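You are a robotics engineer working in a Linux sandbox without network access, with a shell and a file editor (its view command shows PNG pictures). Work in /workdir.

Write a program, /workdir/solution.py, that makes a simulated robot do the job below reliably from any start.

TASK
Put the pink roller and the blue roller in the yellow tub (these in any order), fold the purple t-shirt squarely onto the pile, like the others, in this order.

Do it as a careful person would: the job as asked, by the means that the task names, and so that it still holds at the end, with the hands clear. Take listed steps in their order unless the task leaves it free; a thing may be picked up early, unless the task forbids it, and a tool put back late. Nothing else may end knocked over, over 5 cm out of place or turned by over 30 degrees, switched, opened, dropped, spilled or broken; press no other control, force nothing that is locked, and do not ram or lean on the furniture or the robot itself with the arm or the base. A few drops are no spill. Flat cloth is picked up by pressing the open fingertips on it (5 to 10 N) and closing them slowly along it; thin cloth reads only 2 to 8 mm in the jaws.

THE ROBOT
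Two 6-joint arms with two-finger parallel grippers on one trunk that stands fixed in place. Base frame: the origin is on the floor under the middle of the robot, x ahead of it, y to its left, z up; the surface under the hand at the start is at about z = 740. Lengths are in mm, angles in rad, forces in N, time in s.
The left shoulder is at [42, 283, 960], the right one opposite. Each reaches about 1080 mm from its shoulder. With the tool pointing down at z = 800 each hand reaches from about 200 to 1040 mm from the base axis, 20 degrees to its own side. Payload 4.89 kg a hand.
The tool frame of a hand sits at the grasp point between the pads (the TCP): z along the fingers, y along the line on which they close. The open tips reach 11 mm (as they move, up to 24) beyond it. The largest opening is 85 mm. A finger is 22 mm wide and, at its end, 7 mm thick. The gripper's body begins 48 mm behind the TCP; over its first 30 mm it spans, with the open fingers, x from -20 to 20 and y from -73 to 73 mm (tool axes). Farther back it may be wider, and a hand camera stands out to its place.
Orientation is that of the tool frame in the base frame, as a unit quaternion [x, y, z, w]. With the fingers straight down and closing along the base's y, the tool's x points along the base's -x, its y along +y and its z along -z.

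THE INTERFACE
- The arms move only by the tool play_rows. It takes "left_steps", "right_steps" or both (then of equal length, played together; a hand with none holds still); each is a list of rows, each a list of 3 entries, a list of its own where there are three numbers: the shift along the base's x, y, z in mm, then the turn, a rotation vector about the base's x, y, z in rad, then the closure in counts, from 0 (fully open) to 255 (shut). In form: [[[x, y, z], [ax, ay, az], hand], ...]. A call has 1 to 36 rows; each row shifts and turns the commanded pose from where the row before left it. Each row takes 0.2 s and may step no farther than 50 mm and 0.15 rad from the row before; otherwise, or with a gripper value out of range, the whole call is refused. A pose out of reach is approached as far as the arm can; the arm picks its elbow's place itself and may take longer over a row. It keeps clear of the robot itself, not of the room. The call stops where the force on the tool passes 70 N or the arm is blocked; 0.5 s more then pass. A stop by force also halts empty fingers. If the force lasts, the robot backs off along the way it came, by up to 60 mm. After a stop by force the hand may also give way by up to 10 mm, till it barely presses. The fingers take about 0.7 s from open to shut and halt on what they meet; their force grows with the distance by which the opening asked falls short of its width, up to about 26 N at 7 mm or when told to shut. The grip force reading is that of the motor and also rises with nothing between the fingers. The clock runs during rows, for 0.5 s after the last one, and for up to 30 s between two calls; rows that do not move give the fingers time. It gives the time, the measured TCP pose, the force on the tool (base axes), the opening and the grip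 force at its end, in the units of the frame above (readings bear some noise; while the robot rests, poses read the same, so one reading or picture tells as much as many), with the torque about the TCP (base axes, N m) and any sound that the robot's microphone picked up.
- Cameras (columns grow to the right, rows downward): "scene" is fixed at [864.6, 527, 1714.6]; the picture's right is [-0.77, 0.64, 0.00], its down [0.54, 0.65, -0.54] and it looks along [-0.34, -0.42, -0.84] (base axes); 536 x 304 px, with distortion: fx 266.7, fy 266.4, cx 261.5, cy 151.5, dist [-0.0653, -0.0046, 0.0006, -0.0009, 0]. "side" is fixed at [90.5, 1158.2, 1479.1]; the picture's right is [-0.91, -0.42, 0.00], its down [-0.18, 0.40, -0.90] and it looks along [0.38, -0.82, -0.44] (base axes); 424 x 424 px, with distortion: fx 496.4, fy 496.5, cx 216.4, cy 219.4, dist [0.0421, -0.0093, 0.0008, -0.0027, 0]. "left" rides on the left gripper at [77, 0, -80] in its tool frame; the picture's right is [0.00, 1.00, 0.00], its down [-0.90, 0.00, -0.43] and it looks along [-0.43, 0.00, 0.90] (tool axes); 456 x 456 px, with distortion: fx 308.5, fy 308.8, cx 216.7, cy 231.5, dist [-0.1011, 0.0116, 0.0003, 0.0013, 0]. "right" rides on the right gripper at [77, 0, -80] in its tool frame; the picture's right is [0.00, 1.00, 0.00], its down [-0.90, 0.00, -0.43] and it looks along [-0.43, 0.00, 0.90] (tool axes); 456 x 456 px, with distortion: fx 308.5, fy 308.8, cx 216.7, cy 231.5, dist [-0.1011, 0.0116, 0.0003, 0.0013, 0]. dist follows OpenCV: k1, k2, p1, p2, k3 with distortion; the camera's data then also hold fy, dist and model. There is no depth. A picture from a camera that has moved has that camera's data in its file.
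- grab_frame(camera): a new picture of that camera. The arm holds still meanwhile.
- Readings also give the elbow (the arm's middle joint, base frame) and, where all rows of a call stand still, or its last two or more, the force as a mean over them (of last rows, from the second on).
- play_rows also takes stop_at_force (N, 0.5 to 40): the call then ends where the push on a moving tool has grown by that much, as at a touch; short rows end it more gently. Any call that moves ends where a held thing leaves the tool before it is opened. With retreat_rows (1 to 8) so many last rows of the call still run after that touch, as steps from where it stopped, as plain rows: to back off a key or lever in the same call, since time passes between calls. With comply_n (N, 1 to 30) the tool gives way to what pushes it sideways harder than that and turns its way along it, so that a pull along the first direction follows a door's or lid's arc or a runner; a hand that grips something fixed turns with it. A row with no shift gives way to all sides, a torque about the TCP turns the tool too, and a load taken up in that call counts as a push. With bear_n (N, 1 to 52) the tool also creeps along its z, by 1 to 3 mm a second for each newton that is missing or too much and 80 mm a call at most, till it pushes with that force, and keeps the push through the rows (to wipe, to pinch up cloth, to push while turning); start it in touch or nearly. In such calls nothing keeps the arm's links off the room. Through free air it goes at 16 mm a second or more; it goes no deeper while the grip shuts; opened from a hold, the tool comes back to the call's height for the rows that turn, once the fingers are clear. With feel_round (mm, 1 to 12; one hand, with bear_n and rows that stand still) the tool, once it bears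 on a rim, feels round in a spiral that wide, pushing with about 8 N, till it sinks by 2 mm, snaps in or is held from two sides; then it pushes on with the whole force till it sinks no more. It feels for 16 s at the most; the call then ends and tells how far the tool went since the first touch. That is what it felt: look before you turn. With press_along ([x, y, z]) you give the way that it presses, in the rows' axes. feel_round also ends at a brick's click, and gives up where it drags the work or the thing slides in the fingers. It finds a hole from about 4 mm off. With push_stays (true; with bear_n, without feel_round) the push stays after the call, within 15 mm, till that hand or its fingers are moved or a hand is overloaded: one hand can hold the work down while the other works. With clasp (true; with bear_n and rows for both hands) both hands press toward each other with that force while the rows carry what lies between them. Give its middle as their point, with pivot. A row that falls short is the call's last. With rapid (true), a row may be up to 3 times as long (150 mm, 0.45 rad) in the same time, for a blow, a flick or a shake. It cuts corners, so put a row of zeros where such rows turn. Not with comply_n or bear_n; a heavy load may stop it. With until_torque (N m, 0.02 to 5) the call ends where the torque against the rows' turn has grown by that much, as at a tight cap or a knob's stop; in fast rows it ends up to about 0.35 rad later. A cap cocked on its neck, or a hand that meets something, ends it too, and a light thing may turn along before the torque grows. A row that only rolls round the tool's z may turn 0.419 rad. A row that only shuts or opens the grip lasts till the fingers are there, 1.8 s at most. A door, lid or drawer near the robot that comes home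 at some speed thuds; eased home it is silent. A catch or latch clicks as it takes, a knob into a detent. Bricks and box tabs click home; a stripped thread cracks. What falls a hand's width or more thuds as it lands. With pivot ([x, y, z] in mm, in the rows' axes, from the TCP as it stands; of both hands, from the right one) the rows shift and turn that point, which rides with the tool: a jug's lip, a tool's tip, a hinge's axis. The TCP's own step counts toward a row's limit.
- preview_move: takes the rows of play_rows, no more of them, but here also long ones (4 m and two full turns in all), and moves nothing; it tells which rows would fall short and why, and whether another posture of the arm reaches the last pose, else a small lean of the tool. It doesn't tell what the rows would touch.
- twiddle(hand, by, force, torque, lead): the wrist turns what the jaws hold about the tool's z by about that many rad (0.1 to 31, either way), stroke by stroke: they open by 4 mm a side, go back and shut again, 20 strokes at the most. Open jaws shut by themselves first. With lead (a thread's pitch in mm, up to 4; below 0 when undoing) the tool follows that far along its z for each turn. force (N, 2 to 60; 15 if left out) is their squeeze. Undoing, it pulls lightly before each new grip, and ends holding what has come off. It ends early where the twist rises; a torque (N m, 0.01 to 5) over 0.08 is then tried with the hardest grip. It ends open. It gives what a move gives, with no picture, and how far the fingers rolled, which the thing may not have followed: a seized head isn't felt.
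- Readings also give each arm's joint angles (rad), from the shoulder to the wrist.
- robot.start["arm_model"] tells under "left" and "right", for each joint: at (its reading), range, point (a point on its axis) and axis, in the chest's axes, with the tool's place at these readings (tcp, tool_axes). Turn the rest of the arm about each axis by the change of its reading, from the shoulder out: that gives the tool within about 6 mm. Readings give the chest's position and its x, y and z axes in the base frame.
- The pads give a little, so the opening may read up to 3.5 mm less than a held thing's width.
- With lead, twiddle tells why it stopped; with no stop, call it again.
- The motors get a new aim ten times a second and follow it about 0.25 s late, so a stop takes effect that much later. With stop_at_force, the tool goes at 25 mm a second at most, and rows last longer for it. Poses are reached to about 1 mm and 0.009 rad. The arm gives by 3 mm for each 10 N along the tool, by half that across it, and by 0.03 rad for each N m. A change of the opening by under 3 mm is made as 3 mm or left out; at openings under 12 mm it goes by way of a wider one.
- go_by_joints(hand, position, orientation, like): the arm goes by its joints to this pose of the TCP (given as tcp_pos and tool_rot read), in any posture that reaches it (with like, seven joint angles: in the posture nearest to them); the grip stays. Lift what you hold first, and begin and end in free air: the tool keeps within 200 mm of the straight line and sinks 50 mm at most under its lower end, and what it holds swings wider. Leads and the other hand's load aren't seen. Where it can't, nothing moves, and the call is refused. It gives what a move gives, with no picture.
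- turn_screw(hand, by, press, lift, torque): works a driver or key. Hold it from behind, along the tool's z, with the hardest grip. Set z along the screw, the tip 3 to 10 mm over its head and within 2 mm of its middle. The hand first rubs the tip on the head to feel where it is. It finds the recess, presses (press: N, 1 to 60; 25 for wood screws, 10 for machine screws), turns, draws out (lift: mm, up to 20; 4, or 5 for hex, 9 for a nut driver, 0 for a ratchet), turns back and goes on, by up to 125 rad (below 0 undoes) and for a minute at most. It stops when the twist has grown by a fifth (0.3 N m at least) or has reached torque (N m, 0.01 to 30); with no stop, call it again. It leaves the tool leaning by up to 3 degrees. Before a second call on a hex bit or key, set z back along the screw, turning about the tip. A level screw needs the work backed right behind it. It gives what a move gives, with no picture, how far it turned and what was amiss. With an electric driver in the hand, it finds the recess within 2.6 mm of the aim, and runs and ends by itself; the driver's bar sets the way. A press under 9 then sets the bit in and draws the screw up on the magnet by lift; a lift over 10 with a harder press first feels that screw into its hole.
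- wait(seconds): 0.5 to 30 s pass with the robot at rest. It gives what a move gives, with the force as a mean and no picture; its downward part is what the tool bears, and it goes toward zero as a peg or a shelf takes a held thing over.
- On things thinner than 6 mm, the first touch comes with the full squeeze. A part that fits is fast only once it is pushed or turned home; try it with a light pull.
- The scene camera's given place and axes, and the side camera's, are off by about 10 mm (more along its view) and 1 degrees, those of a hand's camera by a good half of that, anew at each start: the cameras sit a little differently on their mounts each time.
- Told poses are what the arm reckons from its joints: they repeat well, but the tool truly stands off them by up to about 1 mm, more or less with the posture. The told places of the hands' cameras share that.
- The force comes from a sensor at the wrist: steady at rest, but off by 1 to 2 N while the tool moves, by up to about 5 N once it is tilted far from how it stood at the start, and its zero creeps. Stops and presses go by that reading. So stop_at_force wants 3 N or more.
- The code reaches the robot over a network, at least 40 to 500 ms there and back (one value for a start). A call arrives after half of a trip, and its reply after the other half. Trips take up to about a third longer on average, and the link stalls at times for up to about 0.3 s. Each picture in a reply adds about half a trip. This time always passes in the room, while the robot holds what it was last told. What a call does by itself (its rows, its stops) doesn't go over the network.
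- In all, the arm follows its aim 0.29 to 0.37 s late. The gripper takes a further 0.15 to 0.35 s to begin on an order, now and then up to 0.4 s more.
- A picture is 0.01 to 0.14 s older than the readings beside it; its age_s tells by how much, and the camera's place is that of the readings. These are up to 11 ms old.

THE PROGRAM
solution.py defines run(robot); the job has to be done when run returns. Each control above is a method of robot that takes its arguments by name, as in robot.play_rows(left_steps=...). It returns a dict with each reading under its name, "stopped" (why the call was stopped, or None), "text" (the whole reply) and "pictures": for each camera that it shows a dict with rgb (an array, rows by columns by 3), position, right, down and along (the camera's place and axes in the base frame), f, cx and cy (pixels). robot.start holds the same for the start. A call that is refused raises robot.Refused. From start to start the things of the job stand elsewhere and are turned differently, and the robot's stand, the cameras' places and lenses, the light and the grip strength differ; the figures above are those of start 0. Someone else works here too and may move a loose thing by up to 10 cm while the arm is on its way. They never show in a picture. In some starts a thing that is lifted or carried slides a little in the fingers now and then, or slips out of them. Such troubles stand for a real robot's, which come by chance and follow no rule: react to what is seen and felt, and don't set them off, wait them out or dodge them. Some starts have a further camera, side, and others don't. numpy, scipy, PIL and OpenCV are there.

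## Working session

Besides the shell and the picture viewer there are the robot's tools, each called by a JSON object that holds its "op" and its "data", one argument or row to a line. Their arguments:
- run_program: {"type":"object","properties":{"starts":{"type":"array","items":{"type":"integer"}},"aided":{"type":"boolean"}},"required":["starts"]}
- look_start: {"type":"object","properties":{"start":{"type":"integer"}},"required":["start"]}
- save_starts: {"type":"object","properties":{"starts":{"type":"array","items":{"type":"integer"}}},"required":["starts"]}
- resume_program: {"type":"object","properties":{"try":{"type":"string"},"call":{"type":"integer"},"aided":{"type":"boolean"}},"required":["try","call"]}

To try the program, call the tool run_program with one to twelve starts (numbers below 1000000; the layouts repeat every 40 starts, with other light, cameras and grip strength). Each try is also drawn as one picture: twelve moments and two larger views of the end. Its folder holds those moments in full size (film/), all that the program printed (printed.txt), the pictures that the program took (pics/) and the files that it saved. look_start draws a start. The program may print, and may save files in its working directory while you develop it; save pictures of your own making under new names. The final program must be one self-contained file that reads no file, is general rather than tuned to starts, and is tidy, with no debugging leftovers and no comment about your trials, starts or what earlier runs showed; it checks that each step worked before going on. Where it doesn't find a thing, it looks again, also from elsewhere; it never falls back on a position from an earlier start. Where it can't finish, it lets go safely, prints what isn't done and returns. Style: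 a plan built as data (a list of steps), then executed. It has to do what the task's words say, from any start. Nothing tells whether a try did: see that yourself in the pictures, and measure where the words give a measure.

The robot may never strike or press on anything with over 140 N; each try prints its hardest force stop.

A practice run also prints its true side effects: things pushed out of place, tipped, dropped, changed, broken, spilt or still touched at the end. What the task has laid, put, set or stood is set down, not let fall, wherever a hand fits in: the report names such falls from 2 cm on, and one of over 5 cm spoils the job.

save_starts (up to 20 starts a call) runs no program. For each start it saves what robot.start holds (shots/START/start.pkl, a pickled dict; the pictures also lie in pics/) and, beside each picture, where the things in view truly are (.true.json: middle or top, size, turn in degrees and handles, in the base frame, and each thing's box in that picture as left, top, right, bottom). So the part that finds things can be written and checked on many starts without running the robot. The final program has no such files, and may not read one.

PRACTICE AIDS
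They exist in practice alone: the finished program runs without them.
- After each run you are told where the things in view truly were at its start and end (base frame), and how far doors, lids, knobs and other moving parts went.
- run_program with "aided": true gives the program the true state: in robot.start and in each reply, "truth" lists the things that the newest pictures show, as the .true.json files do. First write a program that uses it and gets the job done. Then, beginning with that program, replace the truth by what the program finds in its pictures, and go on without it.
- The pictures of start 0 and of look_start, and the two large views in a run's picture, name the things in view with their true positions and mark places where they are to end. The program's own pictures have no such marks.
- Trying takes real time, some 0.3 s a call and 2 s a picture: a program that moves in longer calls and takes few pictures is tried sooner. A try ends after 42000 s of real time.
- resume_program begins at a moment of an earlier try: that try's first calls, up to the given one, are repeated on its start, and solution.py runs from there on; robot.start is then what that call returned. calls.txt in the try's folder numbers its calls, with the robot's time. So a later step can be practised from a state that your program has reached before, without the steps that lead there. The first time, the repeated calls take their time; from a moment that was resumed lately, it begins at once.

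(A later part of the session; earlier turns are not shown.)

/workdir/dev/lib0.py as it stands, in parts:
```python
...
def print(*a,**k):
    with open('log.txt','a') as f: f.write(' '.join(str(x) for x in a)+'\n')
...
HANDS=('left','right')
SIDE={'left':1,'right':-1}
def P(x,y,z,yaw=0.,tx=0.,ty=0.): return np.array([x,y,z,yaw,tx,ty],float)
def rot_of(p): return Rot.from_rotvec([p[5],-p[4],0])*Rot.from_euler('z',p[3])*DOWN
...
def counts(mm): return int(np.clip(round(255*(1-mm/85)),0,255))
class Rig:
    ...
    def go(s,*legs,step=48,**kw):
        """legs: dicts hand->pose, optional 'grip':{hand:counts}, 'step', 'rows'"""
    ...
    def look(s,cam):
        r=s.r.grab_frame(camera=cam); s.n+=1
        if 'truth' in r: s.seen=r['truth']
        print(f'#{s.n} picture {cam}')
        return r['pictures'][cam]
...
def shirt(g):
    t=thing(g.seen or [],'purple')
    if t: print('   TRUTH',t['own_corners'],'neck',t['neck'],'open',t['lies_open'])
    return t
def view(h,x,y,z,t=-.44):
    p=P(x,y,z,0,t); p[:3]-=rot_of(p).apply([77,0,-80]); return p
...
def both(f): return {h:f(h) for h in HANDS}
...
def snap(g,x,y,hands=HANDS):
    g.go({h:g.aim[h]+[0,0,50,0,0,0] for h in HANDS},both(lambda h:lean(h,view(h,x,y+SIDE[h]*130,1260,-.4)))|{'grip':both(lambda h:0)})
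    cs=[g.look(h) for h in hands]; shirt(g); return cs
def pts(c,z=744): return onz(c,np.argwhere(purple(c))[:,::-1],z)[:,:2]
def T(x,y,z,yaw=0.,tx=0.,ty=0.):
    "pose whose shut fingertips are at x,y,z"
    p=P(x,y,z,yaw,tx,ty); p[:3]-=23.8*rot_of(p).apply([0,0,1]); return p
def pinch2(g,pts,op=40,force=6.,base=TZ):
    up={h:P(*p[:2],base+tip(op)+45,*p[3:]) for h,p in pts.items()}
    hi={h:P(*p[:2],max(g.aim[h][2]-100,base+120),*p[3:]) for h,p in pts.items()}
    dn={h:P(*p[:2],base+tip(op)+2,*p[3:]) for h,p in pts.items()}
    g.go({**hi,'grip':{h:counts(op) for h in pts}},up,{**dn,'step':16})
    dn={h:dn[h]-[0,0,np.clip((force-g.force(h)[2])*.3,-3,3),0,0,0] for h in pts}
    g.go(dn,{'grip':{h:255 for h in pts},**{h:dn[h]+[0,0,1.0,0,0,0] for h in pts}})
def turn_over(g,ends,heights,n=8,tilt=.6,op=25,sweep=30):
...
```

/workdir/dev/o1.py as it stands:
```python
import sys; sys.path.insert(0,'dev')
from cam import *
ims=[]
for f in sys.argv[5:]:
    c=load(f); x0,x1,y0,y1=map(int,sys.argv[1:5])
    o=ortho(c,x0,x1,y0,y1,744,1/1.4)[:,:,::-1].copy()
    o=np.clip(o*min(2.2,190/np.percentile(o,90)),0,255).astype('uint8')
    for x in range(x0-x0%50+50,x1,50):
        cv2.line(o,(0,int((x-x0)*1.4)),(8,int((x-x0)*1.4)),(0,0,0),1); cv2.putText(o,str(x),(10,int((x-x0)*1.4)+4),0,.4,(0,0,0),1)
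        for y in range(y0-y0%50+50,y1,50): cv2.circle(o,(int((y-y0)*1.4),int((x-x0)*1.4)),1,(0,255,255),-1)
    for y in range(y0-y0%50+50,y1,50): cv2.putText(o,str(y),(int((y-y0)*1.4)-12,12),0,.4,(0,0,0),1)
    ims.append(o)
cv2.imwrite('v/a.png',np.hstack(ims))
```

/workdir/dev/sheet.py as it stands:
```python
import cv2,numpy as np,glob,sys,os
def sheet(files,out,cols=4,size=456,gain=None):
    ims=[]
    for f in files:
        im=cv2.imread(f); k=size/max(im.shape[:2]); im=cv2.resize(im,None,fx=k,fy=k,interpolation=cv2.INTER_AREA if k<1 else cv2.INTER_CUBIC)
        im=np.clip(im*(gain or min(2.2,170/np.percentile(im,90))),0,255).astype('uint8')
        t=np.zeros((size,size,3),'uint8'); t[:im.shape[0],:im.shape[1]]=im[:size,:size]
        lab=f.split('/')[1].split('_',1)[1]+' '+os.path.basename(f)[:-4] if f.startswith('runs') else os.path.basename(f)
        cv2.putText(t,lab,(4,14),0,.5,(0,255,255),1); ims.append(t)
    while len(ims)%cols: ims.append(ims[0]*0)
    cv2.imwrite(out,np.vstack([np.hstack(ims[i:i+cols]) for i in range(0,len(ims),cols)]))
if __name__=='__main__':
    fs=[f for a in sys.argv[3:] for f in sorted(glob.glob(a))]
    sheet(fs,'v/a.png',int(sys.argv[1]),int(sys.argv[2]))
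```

View /workdir/v/a.png

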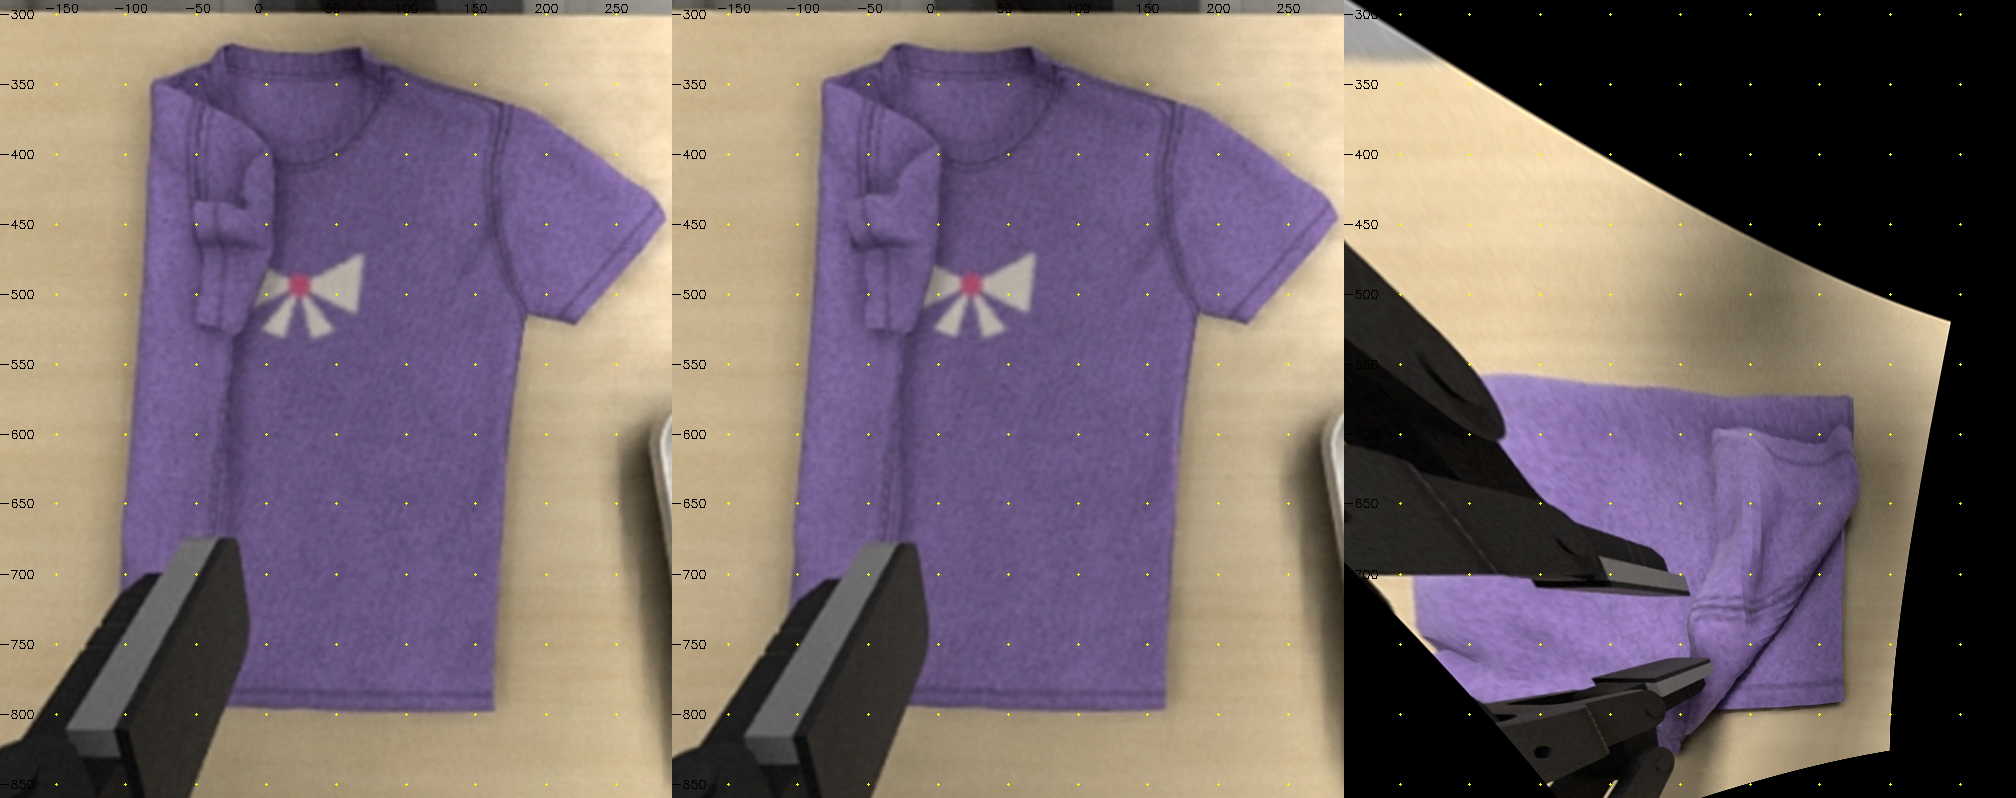

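```bash
cd /workdir && sed -n 46,50p runs/011_start3/calls.txt; cat > dev/e5.py <<'E'
def run(robot):
    g=Rig(robot); A=np.array
    xe,yc=300,20
    yn,yh,xh=19,-2,797
    e=A([444,282.]); eh=163
    pinch2(g,{'left':P(e[0],e[1]-24,0)})
    g.go({'right':view('right',560,-300,1260,-.4)})
    turn_over(g,{'left':A([e[0],2*(yn+110)-e[1]+36,758.])},{'left':75})
    c=snap(g,xe+330,yc,['left'])[0]
    Q=pts(c); q=Q[abs(Q[:,0]-(xh-16))<8]; print(q[:,1].max(),Q[:,0].max())
    pinch2(g,{'left':P(xh-16,eh-10,0)})
    turn_over(g,{'left':A([xh-16,2*(yh+110)-eh+22,751.])},{'left':28},6,tilt=.45)
    snap(g,xe+330,yc,['left'])
    pinch2(g,both(lambda h:P(362,yn+SIDE[h]*85,0,-SIDE[h]*np.pi/2)),op=50)
    turn_over(g,both(lambda h:A([xh-42,yh+SIDE[h]*85,760.])),both(lambda h:110),12,tilt=.2,sweep=45)
    snap(g,xe+380,yc)
    print('real',time.time()-g.t0)
E
cat dev/lib0.py dev/e5.py > solution.py
```

```text
46 115.1 s play_rows
47 118.6 s play_rows
48 118.7 s grab_frame
49 122.0 s play_rows
50 123.7 s play_rows
```

{"op": "resume_program", "data": {
  "try": "011_start3",
  "call": 48,
  "aided": true
}}

```text
start 3: the program ran to its end; ended at 164 s after 20 calls; force stops 0; side effects: none; picture: runs/012_start3/film.png
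truly, at the start (base frame, mm): pink roller middle [458.0, -119.0, 756.0], turned -16.0 degrees; roller tub top [417.0, -435.0, 744.0], turned -129.0 degrees; blue roller middle [539.0, -253.0, 756.0], turned 13.0 degrees; purple pyjama t-shirt middle [688.0, 423.0, 770.0], its own corners (two of the hem, then the upper outer ends) [[790.0, 379.0, 746.0], [641.0, 326.0, 746.0], [676.0, 362.0, 759.0], [757.0, 467.0, 745.0]], the middle of its top edge [609.0, 428.0, 745.0], 22% lying open; white laundry basket middle [691.0, 404.0, 770.0], turned 10.0 degrees; folded pink t-shirt middle [678.0, -481.0, 771.0], turned -89.0 degrees; folded green t-shirt middle [686.0, -476.0, 750.0], turned -91.0 degrees; yellow tub middle [417.0, -435.0, 765.0], turned -129.0 degrees; white globe bulb middle [618.0, 664.0, 777.0], turned 90.0 degrees; white globe bulb middle [698.0, 664.0, 777.0], turned 90.0 degrees; white globe bulb middle [538.0, 664.0, 777.0], turned 90.0 degrees
truly, at the end (base frame, mm): pink roller middle [439.0, -413.0, 760.0], turned 51.0 degrees; blue roller middle [400.0, -454.0, 761.0], turned 51.0 degrees; purple pyjama t-shirt middle [679.0, 6.0, 753.0], its own corners (two of the hem, then the upper outer ends) [[793.0, -53.0, 754.0], [776.0, 62.0, 749.0], [671.0, 53.0, 745.0], [668.0, -81.0, 755.0]], the middle of its top edge [775.0, 6.0, 747.0], 28% lying open
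```

```bash
cd /workdir && cut -c1-200 runs/012_start3/log.txt; python3 dev/o1.py 290 860 -190 290 $(ls runs/012_start3/pics/*left.png | tail -3 | sed 's/.png//')
```

```text
#1 t=122.2 rows=14 real=5 l:[444.6 257.9 765. ] F[-0.4  0.3  2.7] o=40.0  
#2 t=124.2 rows=2 real=16 l:[445.1 258.  766.3] F[ 0.4 -0.9  5.3] o=3.7  
#3 t=125.7 rows=4 real=13 r:[ 598.6 -300.1 1155.8] F[-1.   0.8  1.2] o=85.1  
#4 t=128.5 rows=10 real=26 l:[444.2  -1.1 777.1] F[-0.7 -0.3 -0.5] o=3.3  
#5 t=129.9 rows=4 real=11 l:[444.5 -40.7 848.1] F[-1.  -0.6 -1.4] o=25.2  
#6 t=133.6 rows=11 real=3 l:[ 670.3  150.5 1155.6] F[-0.5 -0.5  0.3] o=85.1 r:[ 668.9 -112.4 1156.3] F[-0.6  0.7  0.3] o=85.1  
#7 picture left
   TRUTH [[798.0, -61.0, 758.0], [798.0, 150.0, 747.0], [441.0, 9.0, 772.0], [447.0, -45.0, 753.0]] neck [332.0, 27.0, 743.0] open 0.57
152.61654207812603 797.7325566028481
#8 t=137.8 rows=13 real=11 l:[781.3 153.9 764.7] F[-0.4 -1.   2.5] o=39.6  
#9 t=139.5 rows=2 real=12 l:[782.  153.7 766.2] F[ 0.2 -0.8  5.7] o=2.2  
#10 t=142.2 rows=6 real=22 l:[782.1  66.1 772.4] F[-0.8 -0.7  0. ] o=2.2  
#11 t=143.6 rows=4 real=8 l:[781.4  26.1 842.6] F[-0.5 -0.4 -1.1] o=25.2  
#12 t=146.2 rows=9 real=1 l:[ 670.5  151.7 1156.3] F[-0.8 -0.2  0.2] o=85.1 r:[ 668.8 -111.7 1156.8] F[-1.1  0.4  1.2] o=85.1  
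#13 picture left
   TRUTH [[805.0, -48.0, 758.0], [796.0, 72.0, 755.0], [443.0, 10.0, 772.0], [448.0, -44.0, 753.0]] neck [333.0, 27.0, 743.0] open 0.54
#14 t=151.4 rows=22 real=7 l:[362.9 106.3 764.3] F[-0.3  0.1  6.6] o=50.7 r:[361.8 -68.  765. ] F[-0.9  1.5  7.3] o=50.7  
#15 t=154.5 rows=2 real=33 l:[363.2 105.5 767.5] F[ 1.3  0.4 12. ] o=4.8 r:[362.8 -67.1 768.6] F[ 2.1  0.3 10.9] o=3.7  
#16 t=159.2 rows=16 real=51 l:[759.8  84.6 784.1] F[-0.3 -0.6  0.8] o=4.8 r:[758.3 -88.1 783.6] F[-0.5  0.1  0.8] o=3.3  
#17 t=160.6 rows=4 real=12 l:[815.3  82.  853. ] F[-0.7 -0.5  0.4] o=24.8 r:[813.6 -91.5 853.5] F[-1.1 -0.1 -0.1] o=25.2  
#18 t=164.2 rows=14 real=4 l:[ 720.   150.9 1156.7] F[-0.2  0.1  0.5] o=85.1 r:[ 718.8 -112.  1157.4] F[-1.6  0.6  1.1] o=85.1  
#19 picture left
#20 picture right
   TRUTH [[793.0, -53.0, 754.0], [776.0, 62.0, 749.0], [671.0, 53.0, 745.0], [668.0, -81.0, 755.0]] neck [775.0, 6.0, 747.0] open 0.28
real 238.65020084381104
```

View /workdir/v/a.png

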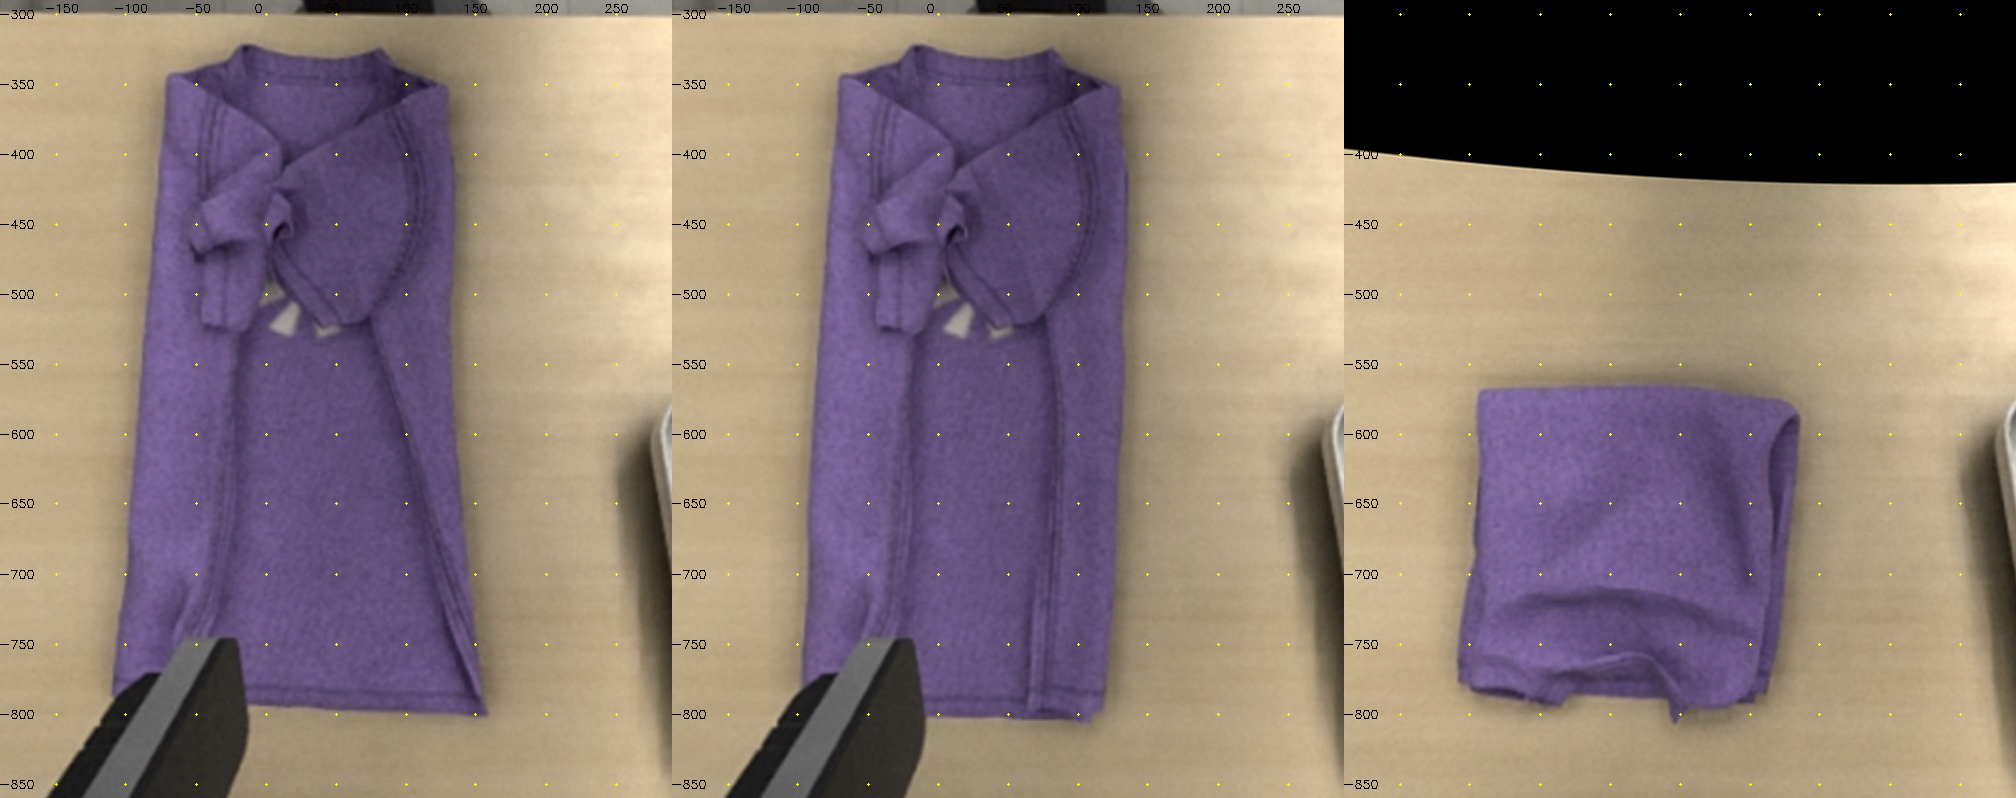

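```bash
cd /workdir && tail -3 runs/012_start3/calls.txt; cat >> dev/lib0.py <<'E'
def view2(x,y,z,tx=-.44,ty=0.):
    p=P(x,y,z,0,tx,ty); p[:3]-=rot_of(p).apply([77,0,-80]); return p
E
cat > dev/e6.py <<'E'
def run(robot):
    g=Rig(robot); A=np.array
    px,py=678,-481
    g.go({'left':view2(760,60,1150,-.55,-.6)})
    pinch2(g,{'right':P(678,-100+14,0)},op=55)
    g.go({'right':T(678,-130,775)},{'right':T(678,-250,815),'step':40},{'right':T(678,-350,815,0,0,-.1),'step':40})
    g.look('left'); g.look('side')
    g.go({'right':T(678,-450,812,0,0,-.25),'step':30})
    g.look('left'); g.look('side')
    g.go({'right':T(678,py-107+15,792,0,0,-.45),'step':30})
    g.go({'grip':{'right':counts(35)}},{'right':g.aim['right']+[0,-10,60,0,0,0]},{'right':view('right',px+30,py+60,1150,-.4),'grip':{'right':0}})
    g.look('right'); g.look('side'); shirt(g)
    print('real',time.time()-g.t0)
E
cat dev/lib0.py dev/e6.py > solution.py
```

```text
66 164.2 s play_rows
67 164.3 s grab_frame
68 164.4 s grab_frame
```

{"op": "resume_program", "data": {
  "try": "012_start3",
  "call": 68,
  "aided": true
}}

```text
start 3: the program ran to its end; ended at 180 s after 13 calls; force stops 0; side effects: none; picture: runs/013_start3/film.png
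truly, at the start (base frame, mm): pink roller middle [458.0, -119.0, 756.0], turned -16.0 degrees; roller tub top [417.0, -435.0, 744.0], turned -129.0 degrees; blue roller middle [539.0, -253.0, 756.0], turned 13.0 degrees; purple pyjama t-shirt middle [688.0, 423.0, 770.0], its own corners (two of the hem, then the upper outer ends) [[790.0, 379.0, 746.0], [641.0, 326.0, 746.0], [676.0, 362.0, 759.0], [757.0, 467.0, 745.0]], the middle of its top edge [609.0, 428.0, 745.0], 22% lying open; white laundry basket middle [691.0, 404.0, 770.0], turned 10.0 degrees; folded pink t-shirt middle [678.0, -481.0, 771.0], turned -89.0 degrees; folded green t-shirt middle [686.0, -476.0, 750.0], turned -91.0 degrees; yellow tub middle [417.0, -435.0, 765.0], turned -129.0 degrees; white globe bulb middle [618.0, 664.0, 777.0], turned 90.0 degrees; white globe bulb middle [698.0, 664.0, 777.0], turned 90.0 degrees; white globe bulb middle [538.0, 664.0, 777.0], turned 90.0 degrees
truly, at the end (base frame, mm): pink roller middle [439.0, -413.0, 760.0], turned 51.0 degrees; roller tub top [417.0, -435.0, 744.0], turned -129.0 degrees; blue roller middle [400.0, -454.0, 761.0], turned 51.0 degrees; purple pyjama t-shirt middle [666.0, -433.0, 782.0], its own corners (two of the hem, then the upper outer ends) [[785.0, -332.0, 771.0], [678.0, -272.0, 753.0], [628.0, -359.0, 754.0], [666.0, -576.0, 782.0]], the middle of its top edge [771.0, -469.0, 783.0], 33% lying open; folded pink t-shirt middle [677.0, -515.0, 771.0], turned -84.0 degrees; folded green t-shirt middle [686.0, -485.0, 750.0], turned -90.0 degrees; yellow tub middle [417.0, -435.0, 765.0], turned -129.0 degrees
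```

```bash
cd /workdir && cut -c1-200 runs/013_start3/log.txt; python3 dev/sheet.py 4 456 'runs/013_start3/pics/*.png'
```

```text
#1 t=165.8 rows=5 real=1 l:[ 751.8   78.8 1106.9] F[-0.6  0.   1.6] o=85.1  
    ['left hand out of reach, approached as far as the arm can: row 3 (row 3: joint 3 at its end (1 is at the shoulder); short by 19.0 mm and 0.07 rad)']
#2 t=168.9 rows=12 real=10 r:[678.7 -83.8 767.8] F[-2.7  2.4 13.6] o=57.0  
#3 t=170.6 rows=2 real=24 r:[679.5 -84.8 771.7] F[ 1.3  4.2 17.3] o=18.5  
#4 t=173.1 rows=9 real=27 r:[ 677.5 -347.9  839.1] F[ 0.1  0.2 -0.3] o=4.1  
#5 picture left
#6 picture side
#7 t=174.8 rows=4 real=17 r:[ 677.3 -444.3  835. ] F[-0.9  0.7  0.5] o=4.1  
#8 picture left
#9 picture side
#10 t=176.6 rows=5 real=23 r:[ 677.5 -562.1  814.7] F[-0.6  1.1  2.4] o=4.1  
#11 t=179.8 rows=9 real=24 r:[ 747.6 -420.6 1047. ] F[-0.2 -0.3 -0.3] o=85.1  
#12 picture right
#13 picture side
   TRUTH [[785.0, -332.0, 771.0], [678.0, -272.0, 753.0], [628.0, -359.0, 754.0], [666.0, -576.0, 782.0]] neck [771.0, -469.0, 783.0] open 0.33
real 131.8738694190979
```

View /workdir/v/a.png

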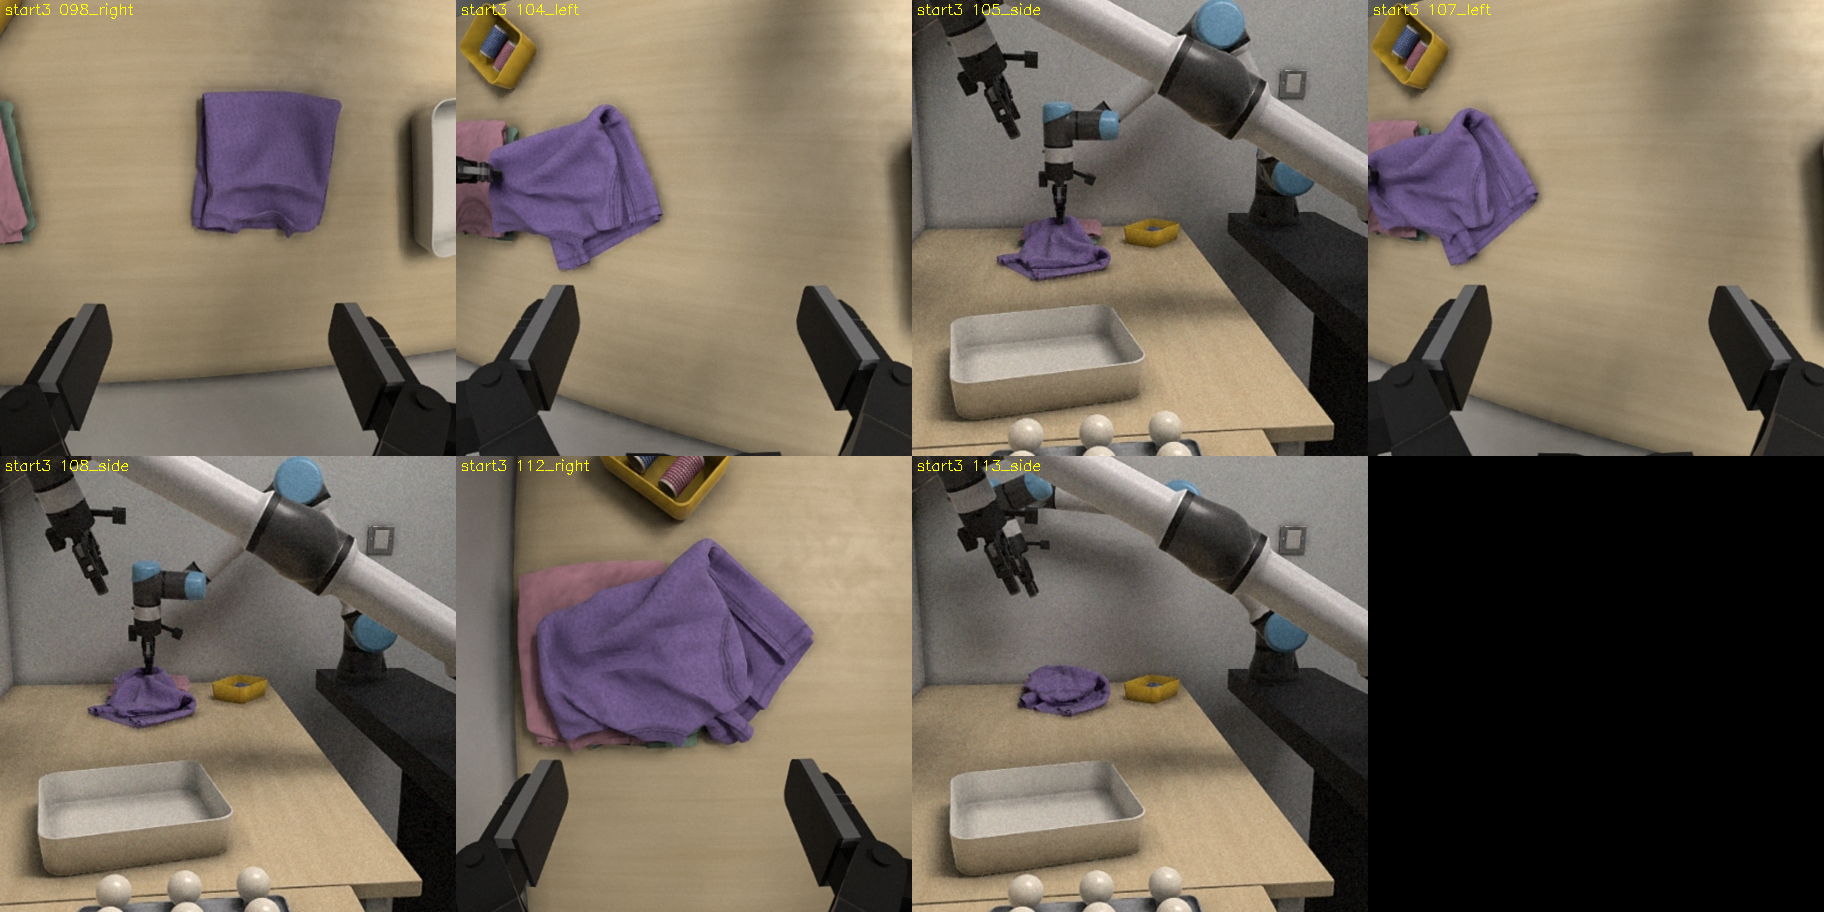

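```bash
cd /workdir && cat > dev/e7.py <<'E'
def O(x,y,z,yaw=0.,tx=0.,ty=0.):
    p=P(x,y,z,yaw,tx,ty); p[:3]-=10.7*rot_of(p).apply([0,0,1]); return p
def pile(g):
    for t in g.seen:
        if 'folded' in t['name']: print('   ',t['name'],t['centre'],t['yaw'],t.get('size'))
def run(robot):
    g=Rig(robot); A=np.array; H=np.pi/2
    px,py=678,-481; dy=150
    g.go({'left':view('left',560,200,1200,-.4),'right':O(px+3,py-60,900,H,0,-.5)},{'right':O(px+3,py-143,800,H,0,-.5)})
    g.go({'right':O(px+3,py-143,752,H,0,-.5)},stop_at_force=8)
    g.look('side'); g.look('right')
    g.go({'right':O(px+3,py-60,750,H,0,-.3),'step':20},{'right':O(px+3,py-118+dy,746,H),'step':25},{'right':O(px+3,py-130+dy,790,H)},{'right':view('right',px,py+dy+80,1200,-.4)})
    g.look('right'); pile(g)
    pinch2(g,both(lambda h:P(567+14+(5 if h=='left' else 0),18+SIDE[h]*80,0,-SIDE[h]*H)),op=50)
    cy=py+dy
    at=lambda x,y,z,t=0:both(lambda h:T(x,y+SIDE[h]*82,z,-SIDE[h]*H,t))
    g.go(at(600,18,800),at(680,18,920),at(740,10,1030,.3))
    g.look('side')
    g.go(at(px+105,cy,1030,.6)|{'step':35})
    g.look('side')
    g.go(at(px+105,cy,985,.6)|{'step':25},at(px-122+25,cy,797,.6)|{'step':30})
    g.look('side')
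    g.go({'grip':both(lambda h:counts(30)),**at(px-122+25,cy,805,.6)},at(px-122-15,cy,815,.6),at(px-122-25,cy,900,.5))
    g.go({'left':view('left',560,200,1200,-.4),'grip':both(lambda h:0)},{'right':view('right',px+30,cy,1150,-.4)})
    g.look('right'); g.look('side'); pile(g); shirt(g)
    g.go({'right':O(px+3,cy+150,850,-H,0,-.2)},{'right':O(px+3,cy+150,749,-H,0,-.2)},{'right':O(px+3,py+122,749,-H,0,-.2),'step':25},{'right':O(px+3,py+140,790,-H,0,-.2)},{'right':view('right',px+30,py+30,1150,-.4)})
    g.look('right'); g.look('side'); pile(g); shirt(g)
    print('real',time.time()-g.t0)
E
cat dev/lib0.py dev/e7.py > solution.py
```

```text
(no output)
```

{"op": "resume_program", "data": {
  "try": "012_start3",
  "call": 68,
  "aided": true
}}

```text
start 3: the program ran to its end; ended at 211 s after 22 calls; force stops 0; side effects: none; picture: runs/014_start3/film.png
truly, at the start (base frame, mm): pink roller middle [458.0, -119.0, 756.0], turned -16.0 degrees; roller tub top [417.0, -435.0, 744.0], turned -129.0 degrees; blue roller middle [539.0, -253.0, 756.0], turned 13.0 degrees; purple pyjama t-shirt middle [688.0, 423.0, 770.0], its own corners (two of the hem, then the upper outer ends) [[790.0, 379.0, 746.0], [641.0, 326.0, 746.0], [676.0, 362.0, 759.0], [757.0, 467.0, 745.0]], the middle of its top edge [609.0, 428.0, 745.0], 22% lying open; white laundry basket middle [691.0, 404.0, 770.0], turned 10.0 degrees; folded pink t-shirt middle [678.0, -481.0, 771.0], turned -89.0 degrees; folded green t-shirt middle [686.0, -476.0, 750.0], turned -91.0 degrees; yellow tub middle [417.0, -435.0, 765.0], turned -129.0 degrees; white globe bulb middle [618.0, 664.0, 777.0], turned 90.0 degrees; white globe bulb middle [698.0, 664.0, 777.0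], turned 90.0 degrees; white globe bulb middle [538.0, 664.0, 777.0], turned 90.0 degrees
truly, at the end (base frame, mm): pink roller middle [439.0, -413.0, 760.0], turned 51.0 degrees; roller tub top [417.0, -435.0, 744.0], turned -129.0 degrees; blue roller middle [400.0, -454.0, 761.0], turned 51.0 degrees; purple pyjama t-shirt middle [661.0, -464.0, 793.0], its own corners (two of the hem, then the upper outer ends) [[769.0, -518.0, 793.0], [773.0, -398.0, 788.0], [685.0, -432.0, 786.0], [676.0, -551.0, 790.0]], the middle of its top edge [771.0, -484.0, 787.0], 29% lying open; folded pink t-shirt middle [671.0, -467.0, 771.0], turned -95.0 degrees; folded green t-shirt middle [683.0, -471.0, 750.0], turned -95.0 degrees; white laundry basket middle [691.0, 404.0, 770.0], turned 10.0 degrees; yellow tub middle [417.0, -435.0, 765.0], turned -129.0 degrees
```

```bash
cd /workdir && cut -c1-200 runs/014_start3/log.txt; python3 dev/sheet.py 4 456 'runs/014_start3/pics/*.png'
```

```text
#1 t=168.3 rows=16 real=3 l:[ 599.3  200.5 1096.7] F[-0.3 -0.9  0.7] o=85.1 r:[ 681.4 -616.9  812.1] F[1.  7.2 5.4] o=85.1  
#2 t=169.4 rows=1 real=1 r:[ 680.4 -617.3  806.1] F[-0.3  4.6 -0.9] o=85.1 {'stop_at_force': 8} stopped in row 1 (right hand): the force on the tool changed by as muc
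#3 picture side
#4 picture right
#5 t=175.7 rows=23 real=6 r:[ 718.4 -252.4 1097.5] F[-1.3  0.4  0.2] o=85.1  
#6 picture right
    folded pink t-shirt [681.0, -340.0, 771.0] -89.0 [215.0, 244.0, 21.0]
    folded green t-shirt [689.0, -362.0, 750.0] -92.0 [215.0, 244.0, 21.0]
#7 t=180.4 rows=20 real=12 l:[586.2  99.4 766.9] F[2.  0.5 9.8] o=51.1 r:[584.1 -63.4 767.2] F[ 0.8  0.2 11.3] o=51.1  
#8 t=183.4 rows=2 real=56 l:[586.6  99.7 771.3] F[ 0.5  0.7 15.5] o=7.8 r:[584.4 -63.3 771.6] F[ 2.  -0.6 14.2] o=7.8  
#9 t=186.2 rows=9 real=42 l:[ 731.5   93.7 1053.4] F[ 0.   0.1 -0.2] o=6.7 r:[ 734.3  -73.8 1053.1] F[-0.4  0.3 -0.4] o=6.7  
#10 picture side
#11 t=189.1 rows=10 real=41 l:[ 768.3 -247.3 1048.7] F[ 0.8 -0.3 -0.8] o=6.7 r:[ 771.3 -415.2 1050.3] F[ 0.4  1.  -0.7] o=6.7  
#12 picture side
#13 t=192.3 rows=12 real=43 l:[ 566.4 -247.6  817.4] F[1.1 0.3 0.1] o=6.7 r:[ 569.  -414.9  817.4] F[1.  0.9 0.3] o=6.7  
#14 picture side
#15 t=194.1 rows=4 real=17 l:[ 518.7 -247.1  921.6] F[0.6 0.7 0.2] o=29.6 r:[ 520.9 -414.5  922. ] F[-0.5  0.  -0.6] o=29.6  
#16 t=201.2 rows=28 real=5 l:[ 597.8  201.  1096.5] F[-0.5 -0.1  0.2] o=85.1 r:[ 749.3 -332.  1047.3] F[-0.2  0.1  1. ] o=85.1  
#17 picture right
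#18 picture side
    folded pink t-shirt [681.0, -340.0, 771.0] -89.0 [215.0, 244.0, 21.0]
    folded green t-shirt [689.0, -362.0, 750.0] -92.0 [215.0, 244.0, 21.0]
   TRUTH [[784.0, -381.0, 793.0], [776.0, -259.0, 789.0], [692.0, -304.0, 786.0], [695.0, -423.0, 791.0]] neck [783.0, -346.0, 788.0] open 0.29
#19 t=209.3 rows=36 real=38 r:[ 739.2 -434.6 1009.8] F[-1.4  0.1  0.1] o=85.1  
#20 t=210.3 rows=2 real=1 r:[ 748.9 -451.3 1047.2] F[-0.8 -0.4 -0.5] o=85.1  
#21 picture right
#22 picture side
    folded pink t-shirt [671.0, -467.0, 771.0] -95.0 [215.0, 244.0, 21.0]
    folded green t-shirt [683.0, -471.0, 750.0] -95.0 [215.0, 244.0, 21.0]
   TRUTH [[769.0, -518.0, 793.0], [773.0, -398.0, 788.0], [685.0, -432.0, 786.0], [676.0, -551.0, 790.0]] neck [771.0, -484.0, 787.0] open 0.29
real 272.635657787323
```

View /workdir/v/a.png

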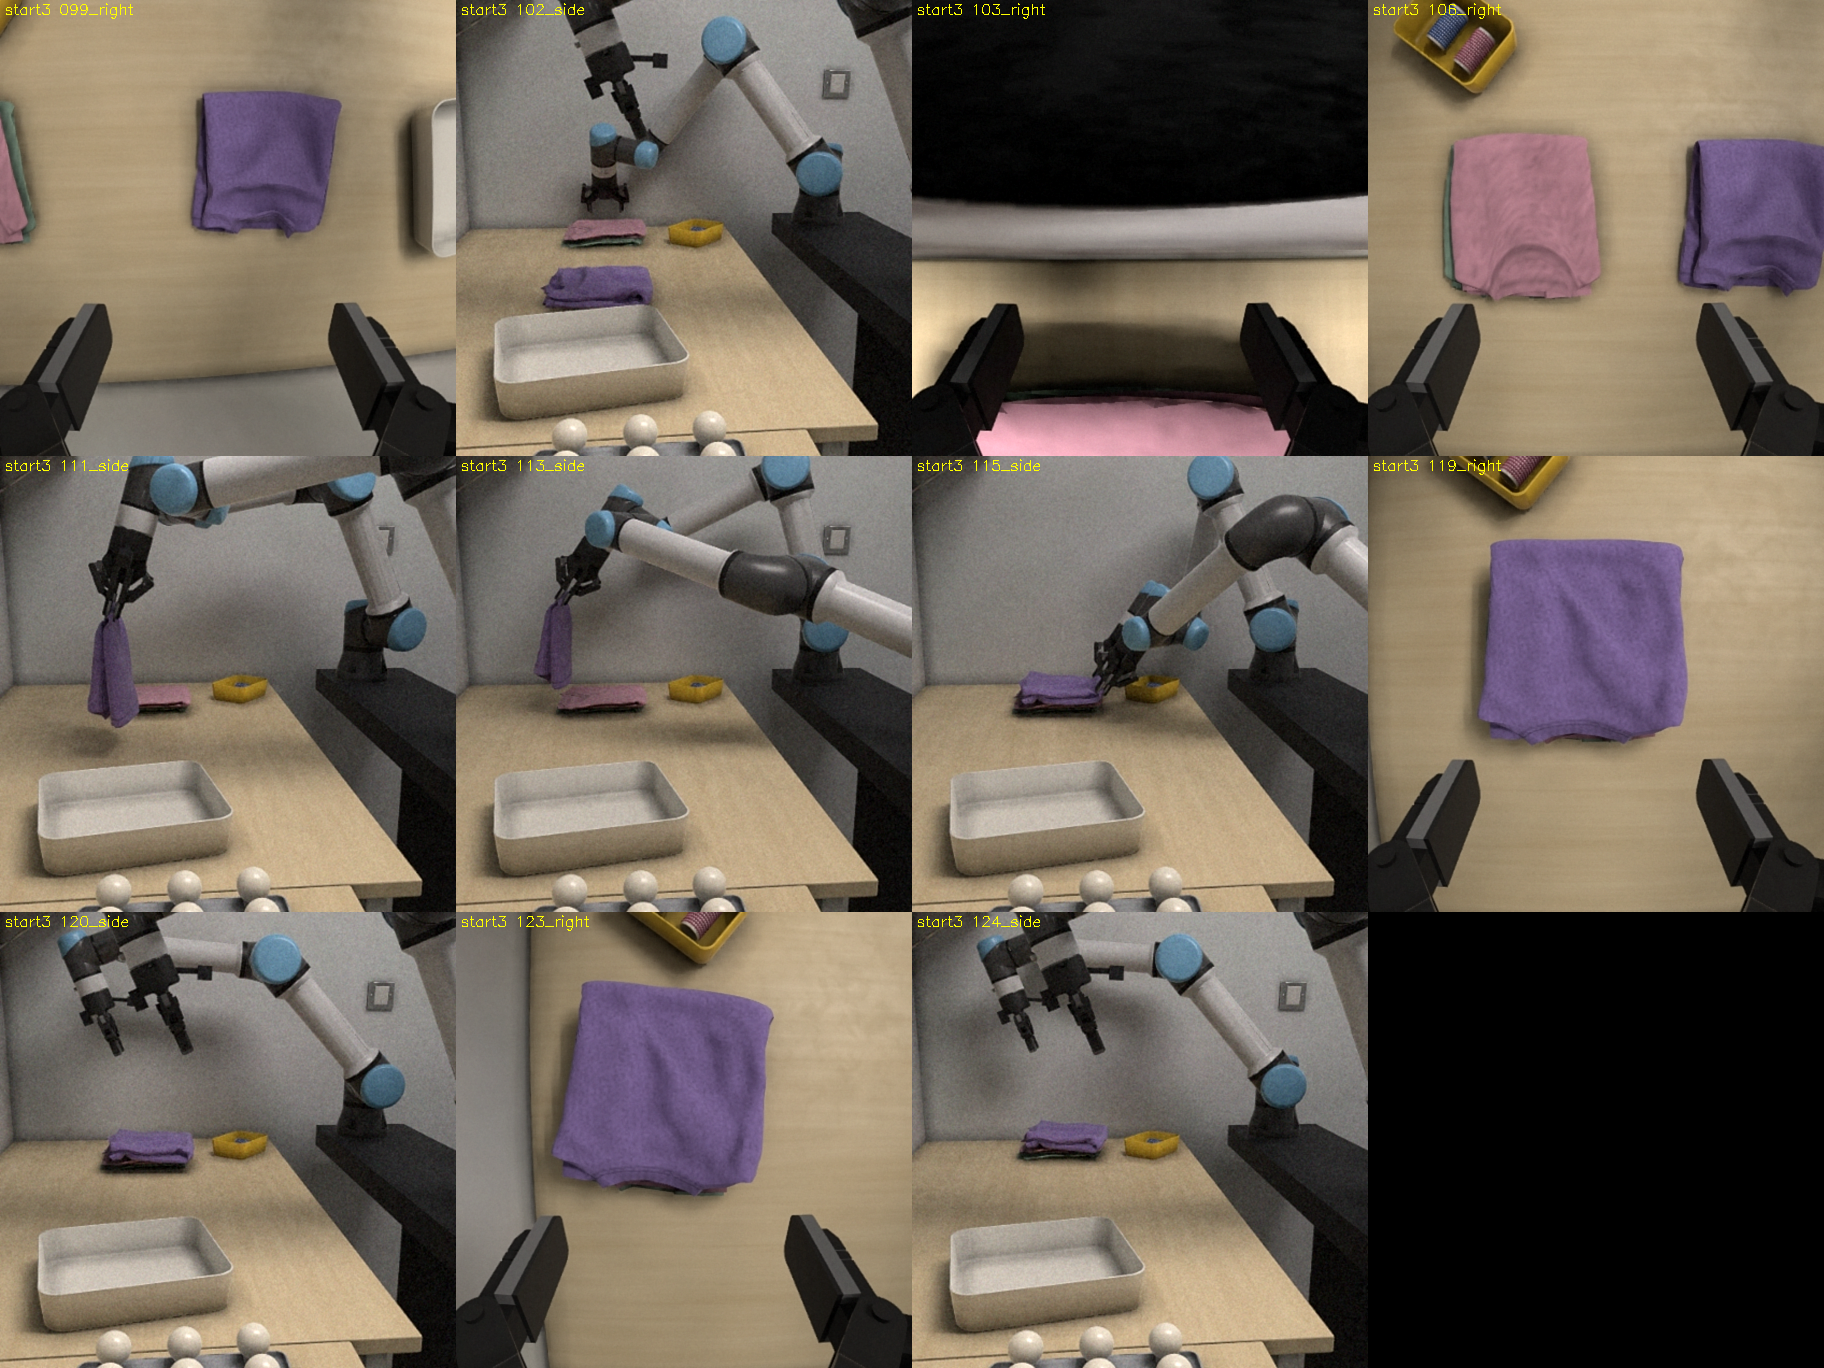

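```bash
cd /workdir && cat > dev/e8.py <<'E'
def run(robot):
    g=Rig(robot); H=np.pi/2
    tub=next(t for t in g.seen if 'tub' in t['name']); c=tub.get('centre') or tub['top']; xe=c[0]-128
    def shots(p):
        g.go(p)
        for h in p: g.look(h)
        print('TRUTH',json.dumps([{k:t[k] for k in t if k in('name','centre','top','yaw')} for t in g.seen]))
    shots({'left':view('left',430,250,1250,-.3),'right':view('right',430,-330,1250,-.3)})
    x=min(xe+330,740)
    shots({'left':view('left',x,300,1230,-.1),'right':view('right',x,-370,1230,-.1)})
    shots({h:P(xe+250,SIDE[h]*230,1080,SIDE[h]*H) for h in HANDS})
    shots({h:P(xe+200,SIDE[h]*330,1000,0,0,0) for h in HANDS})
    shots({h:P(xe+250,SIDE[h]*330,1100,-SIDE[h]*1.2,-.15,SIDE[h]*.2) for h in HANDS})
    if xe<280:
        for x in (240,265,290,320):
            for y in (-250,-150,0):
                for t in (0,.3,.6):
                    tg=P(x,y,770,H,t); a=g.aim['right']; mid=P(450,y,800,H,t)
                    rows=[[(q-p)[:3].tolist(),(rot_of(q)*rot_of(p).inv()).as_rotvec().tolist(),0] for p,q in((a,mid),(mid,tg))]
                    print(x,y,t,robot.preview_move(right_steps=rows)['text'][:160].replace('\n',' '))
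    print(json.dumps(robot.start['arm_model'],default=lambda a:np.asarray(a).tolist()))
E
cat dev/lib0.py dev/e8.py > solution.py
```

```text
(no output)
```

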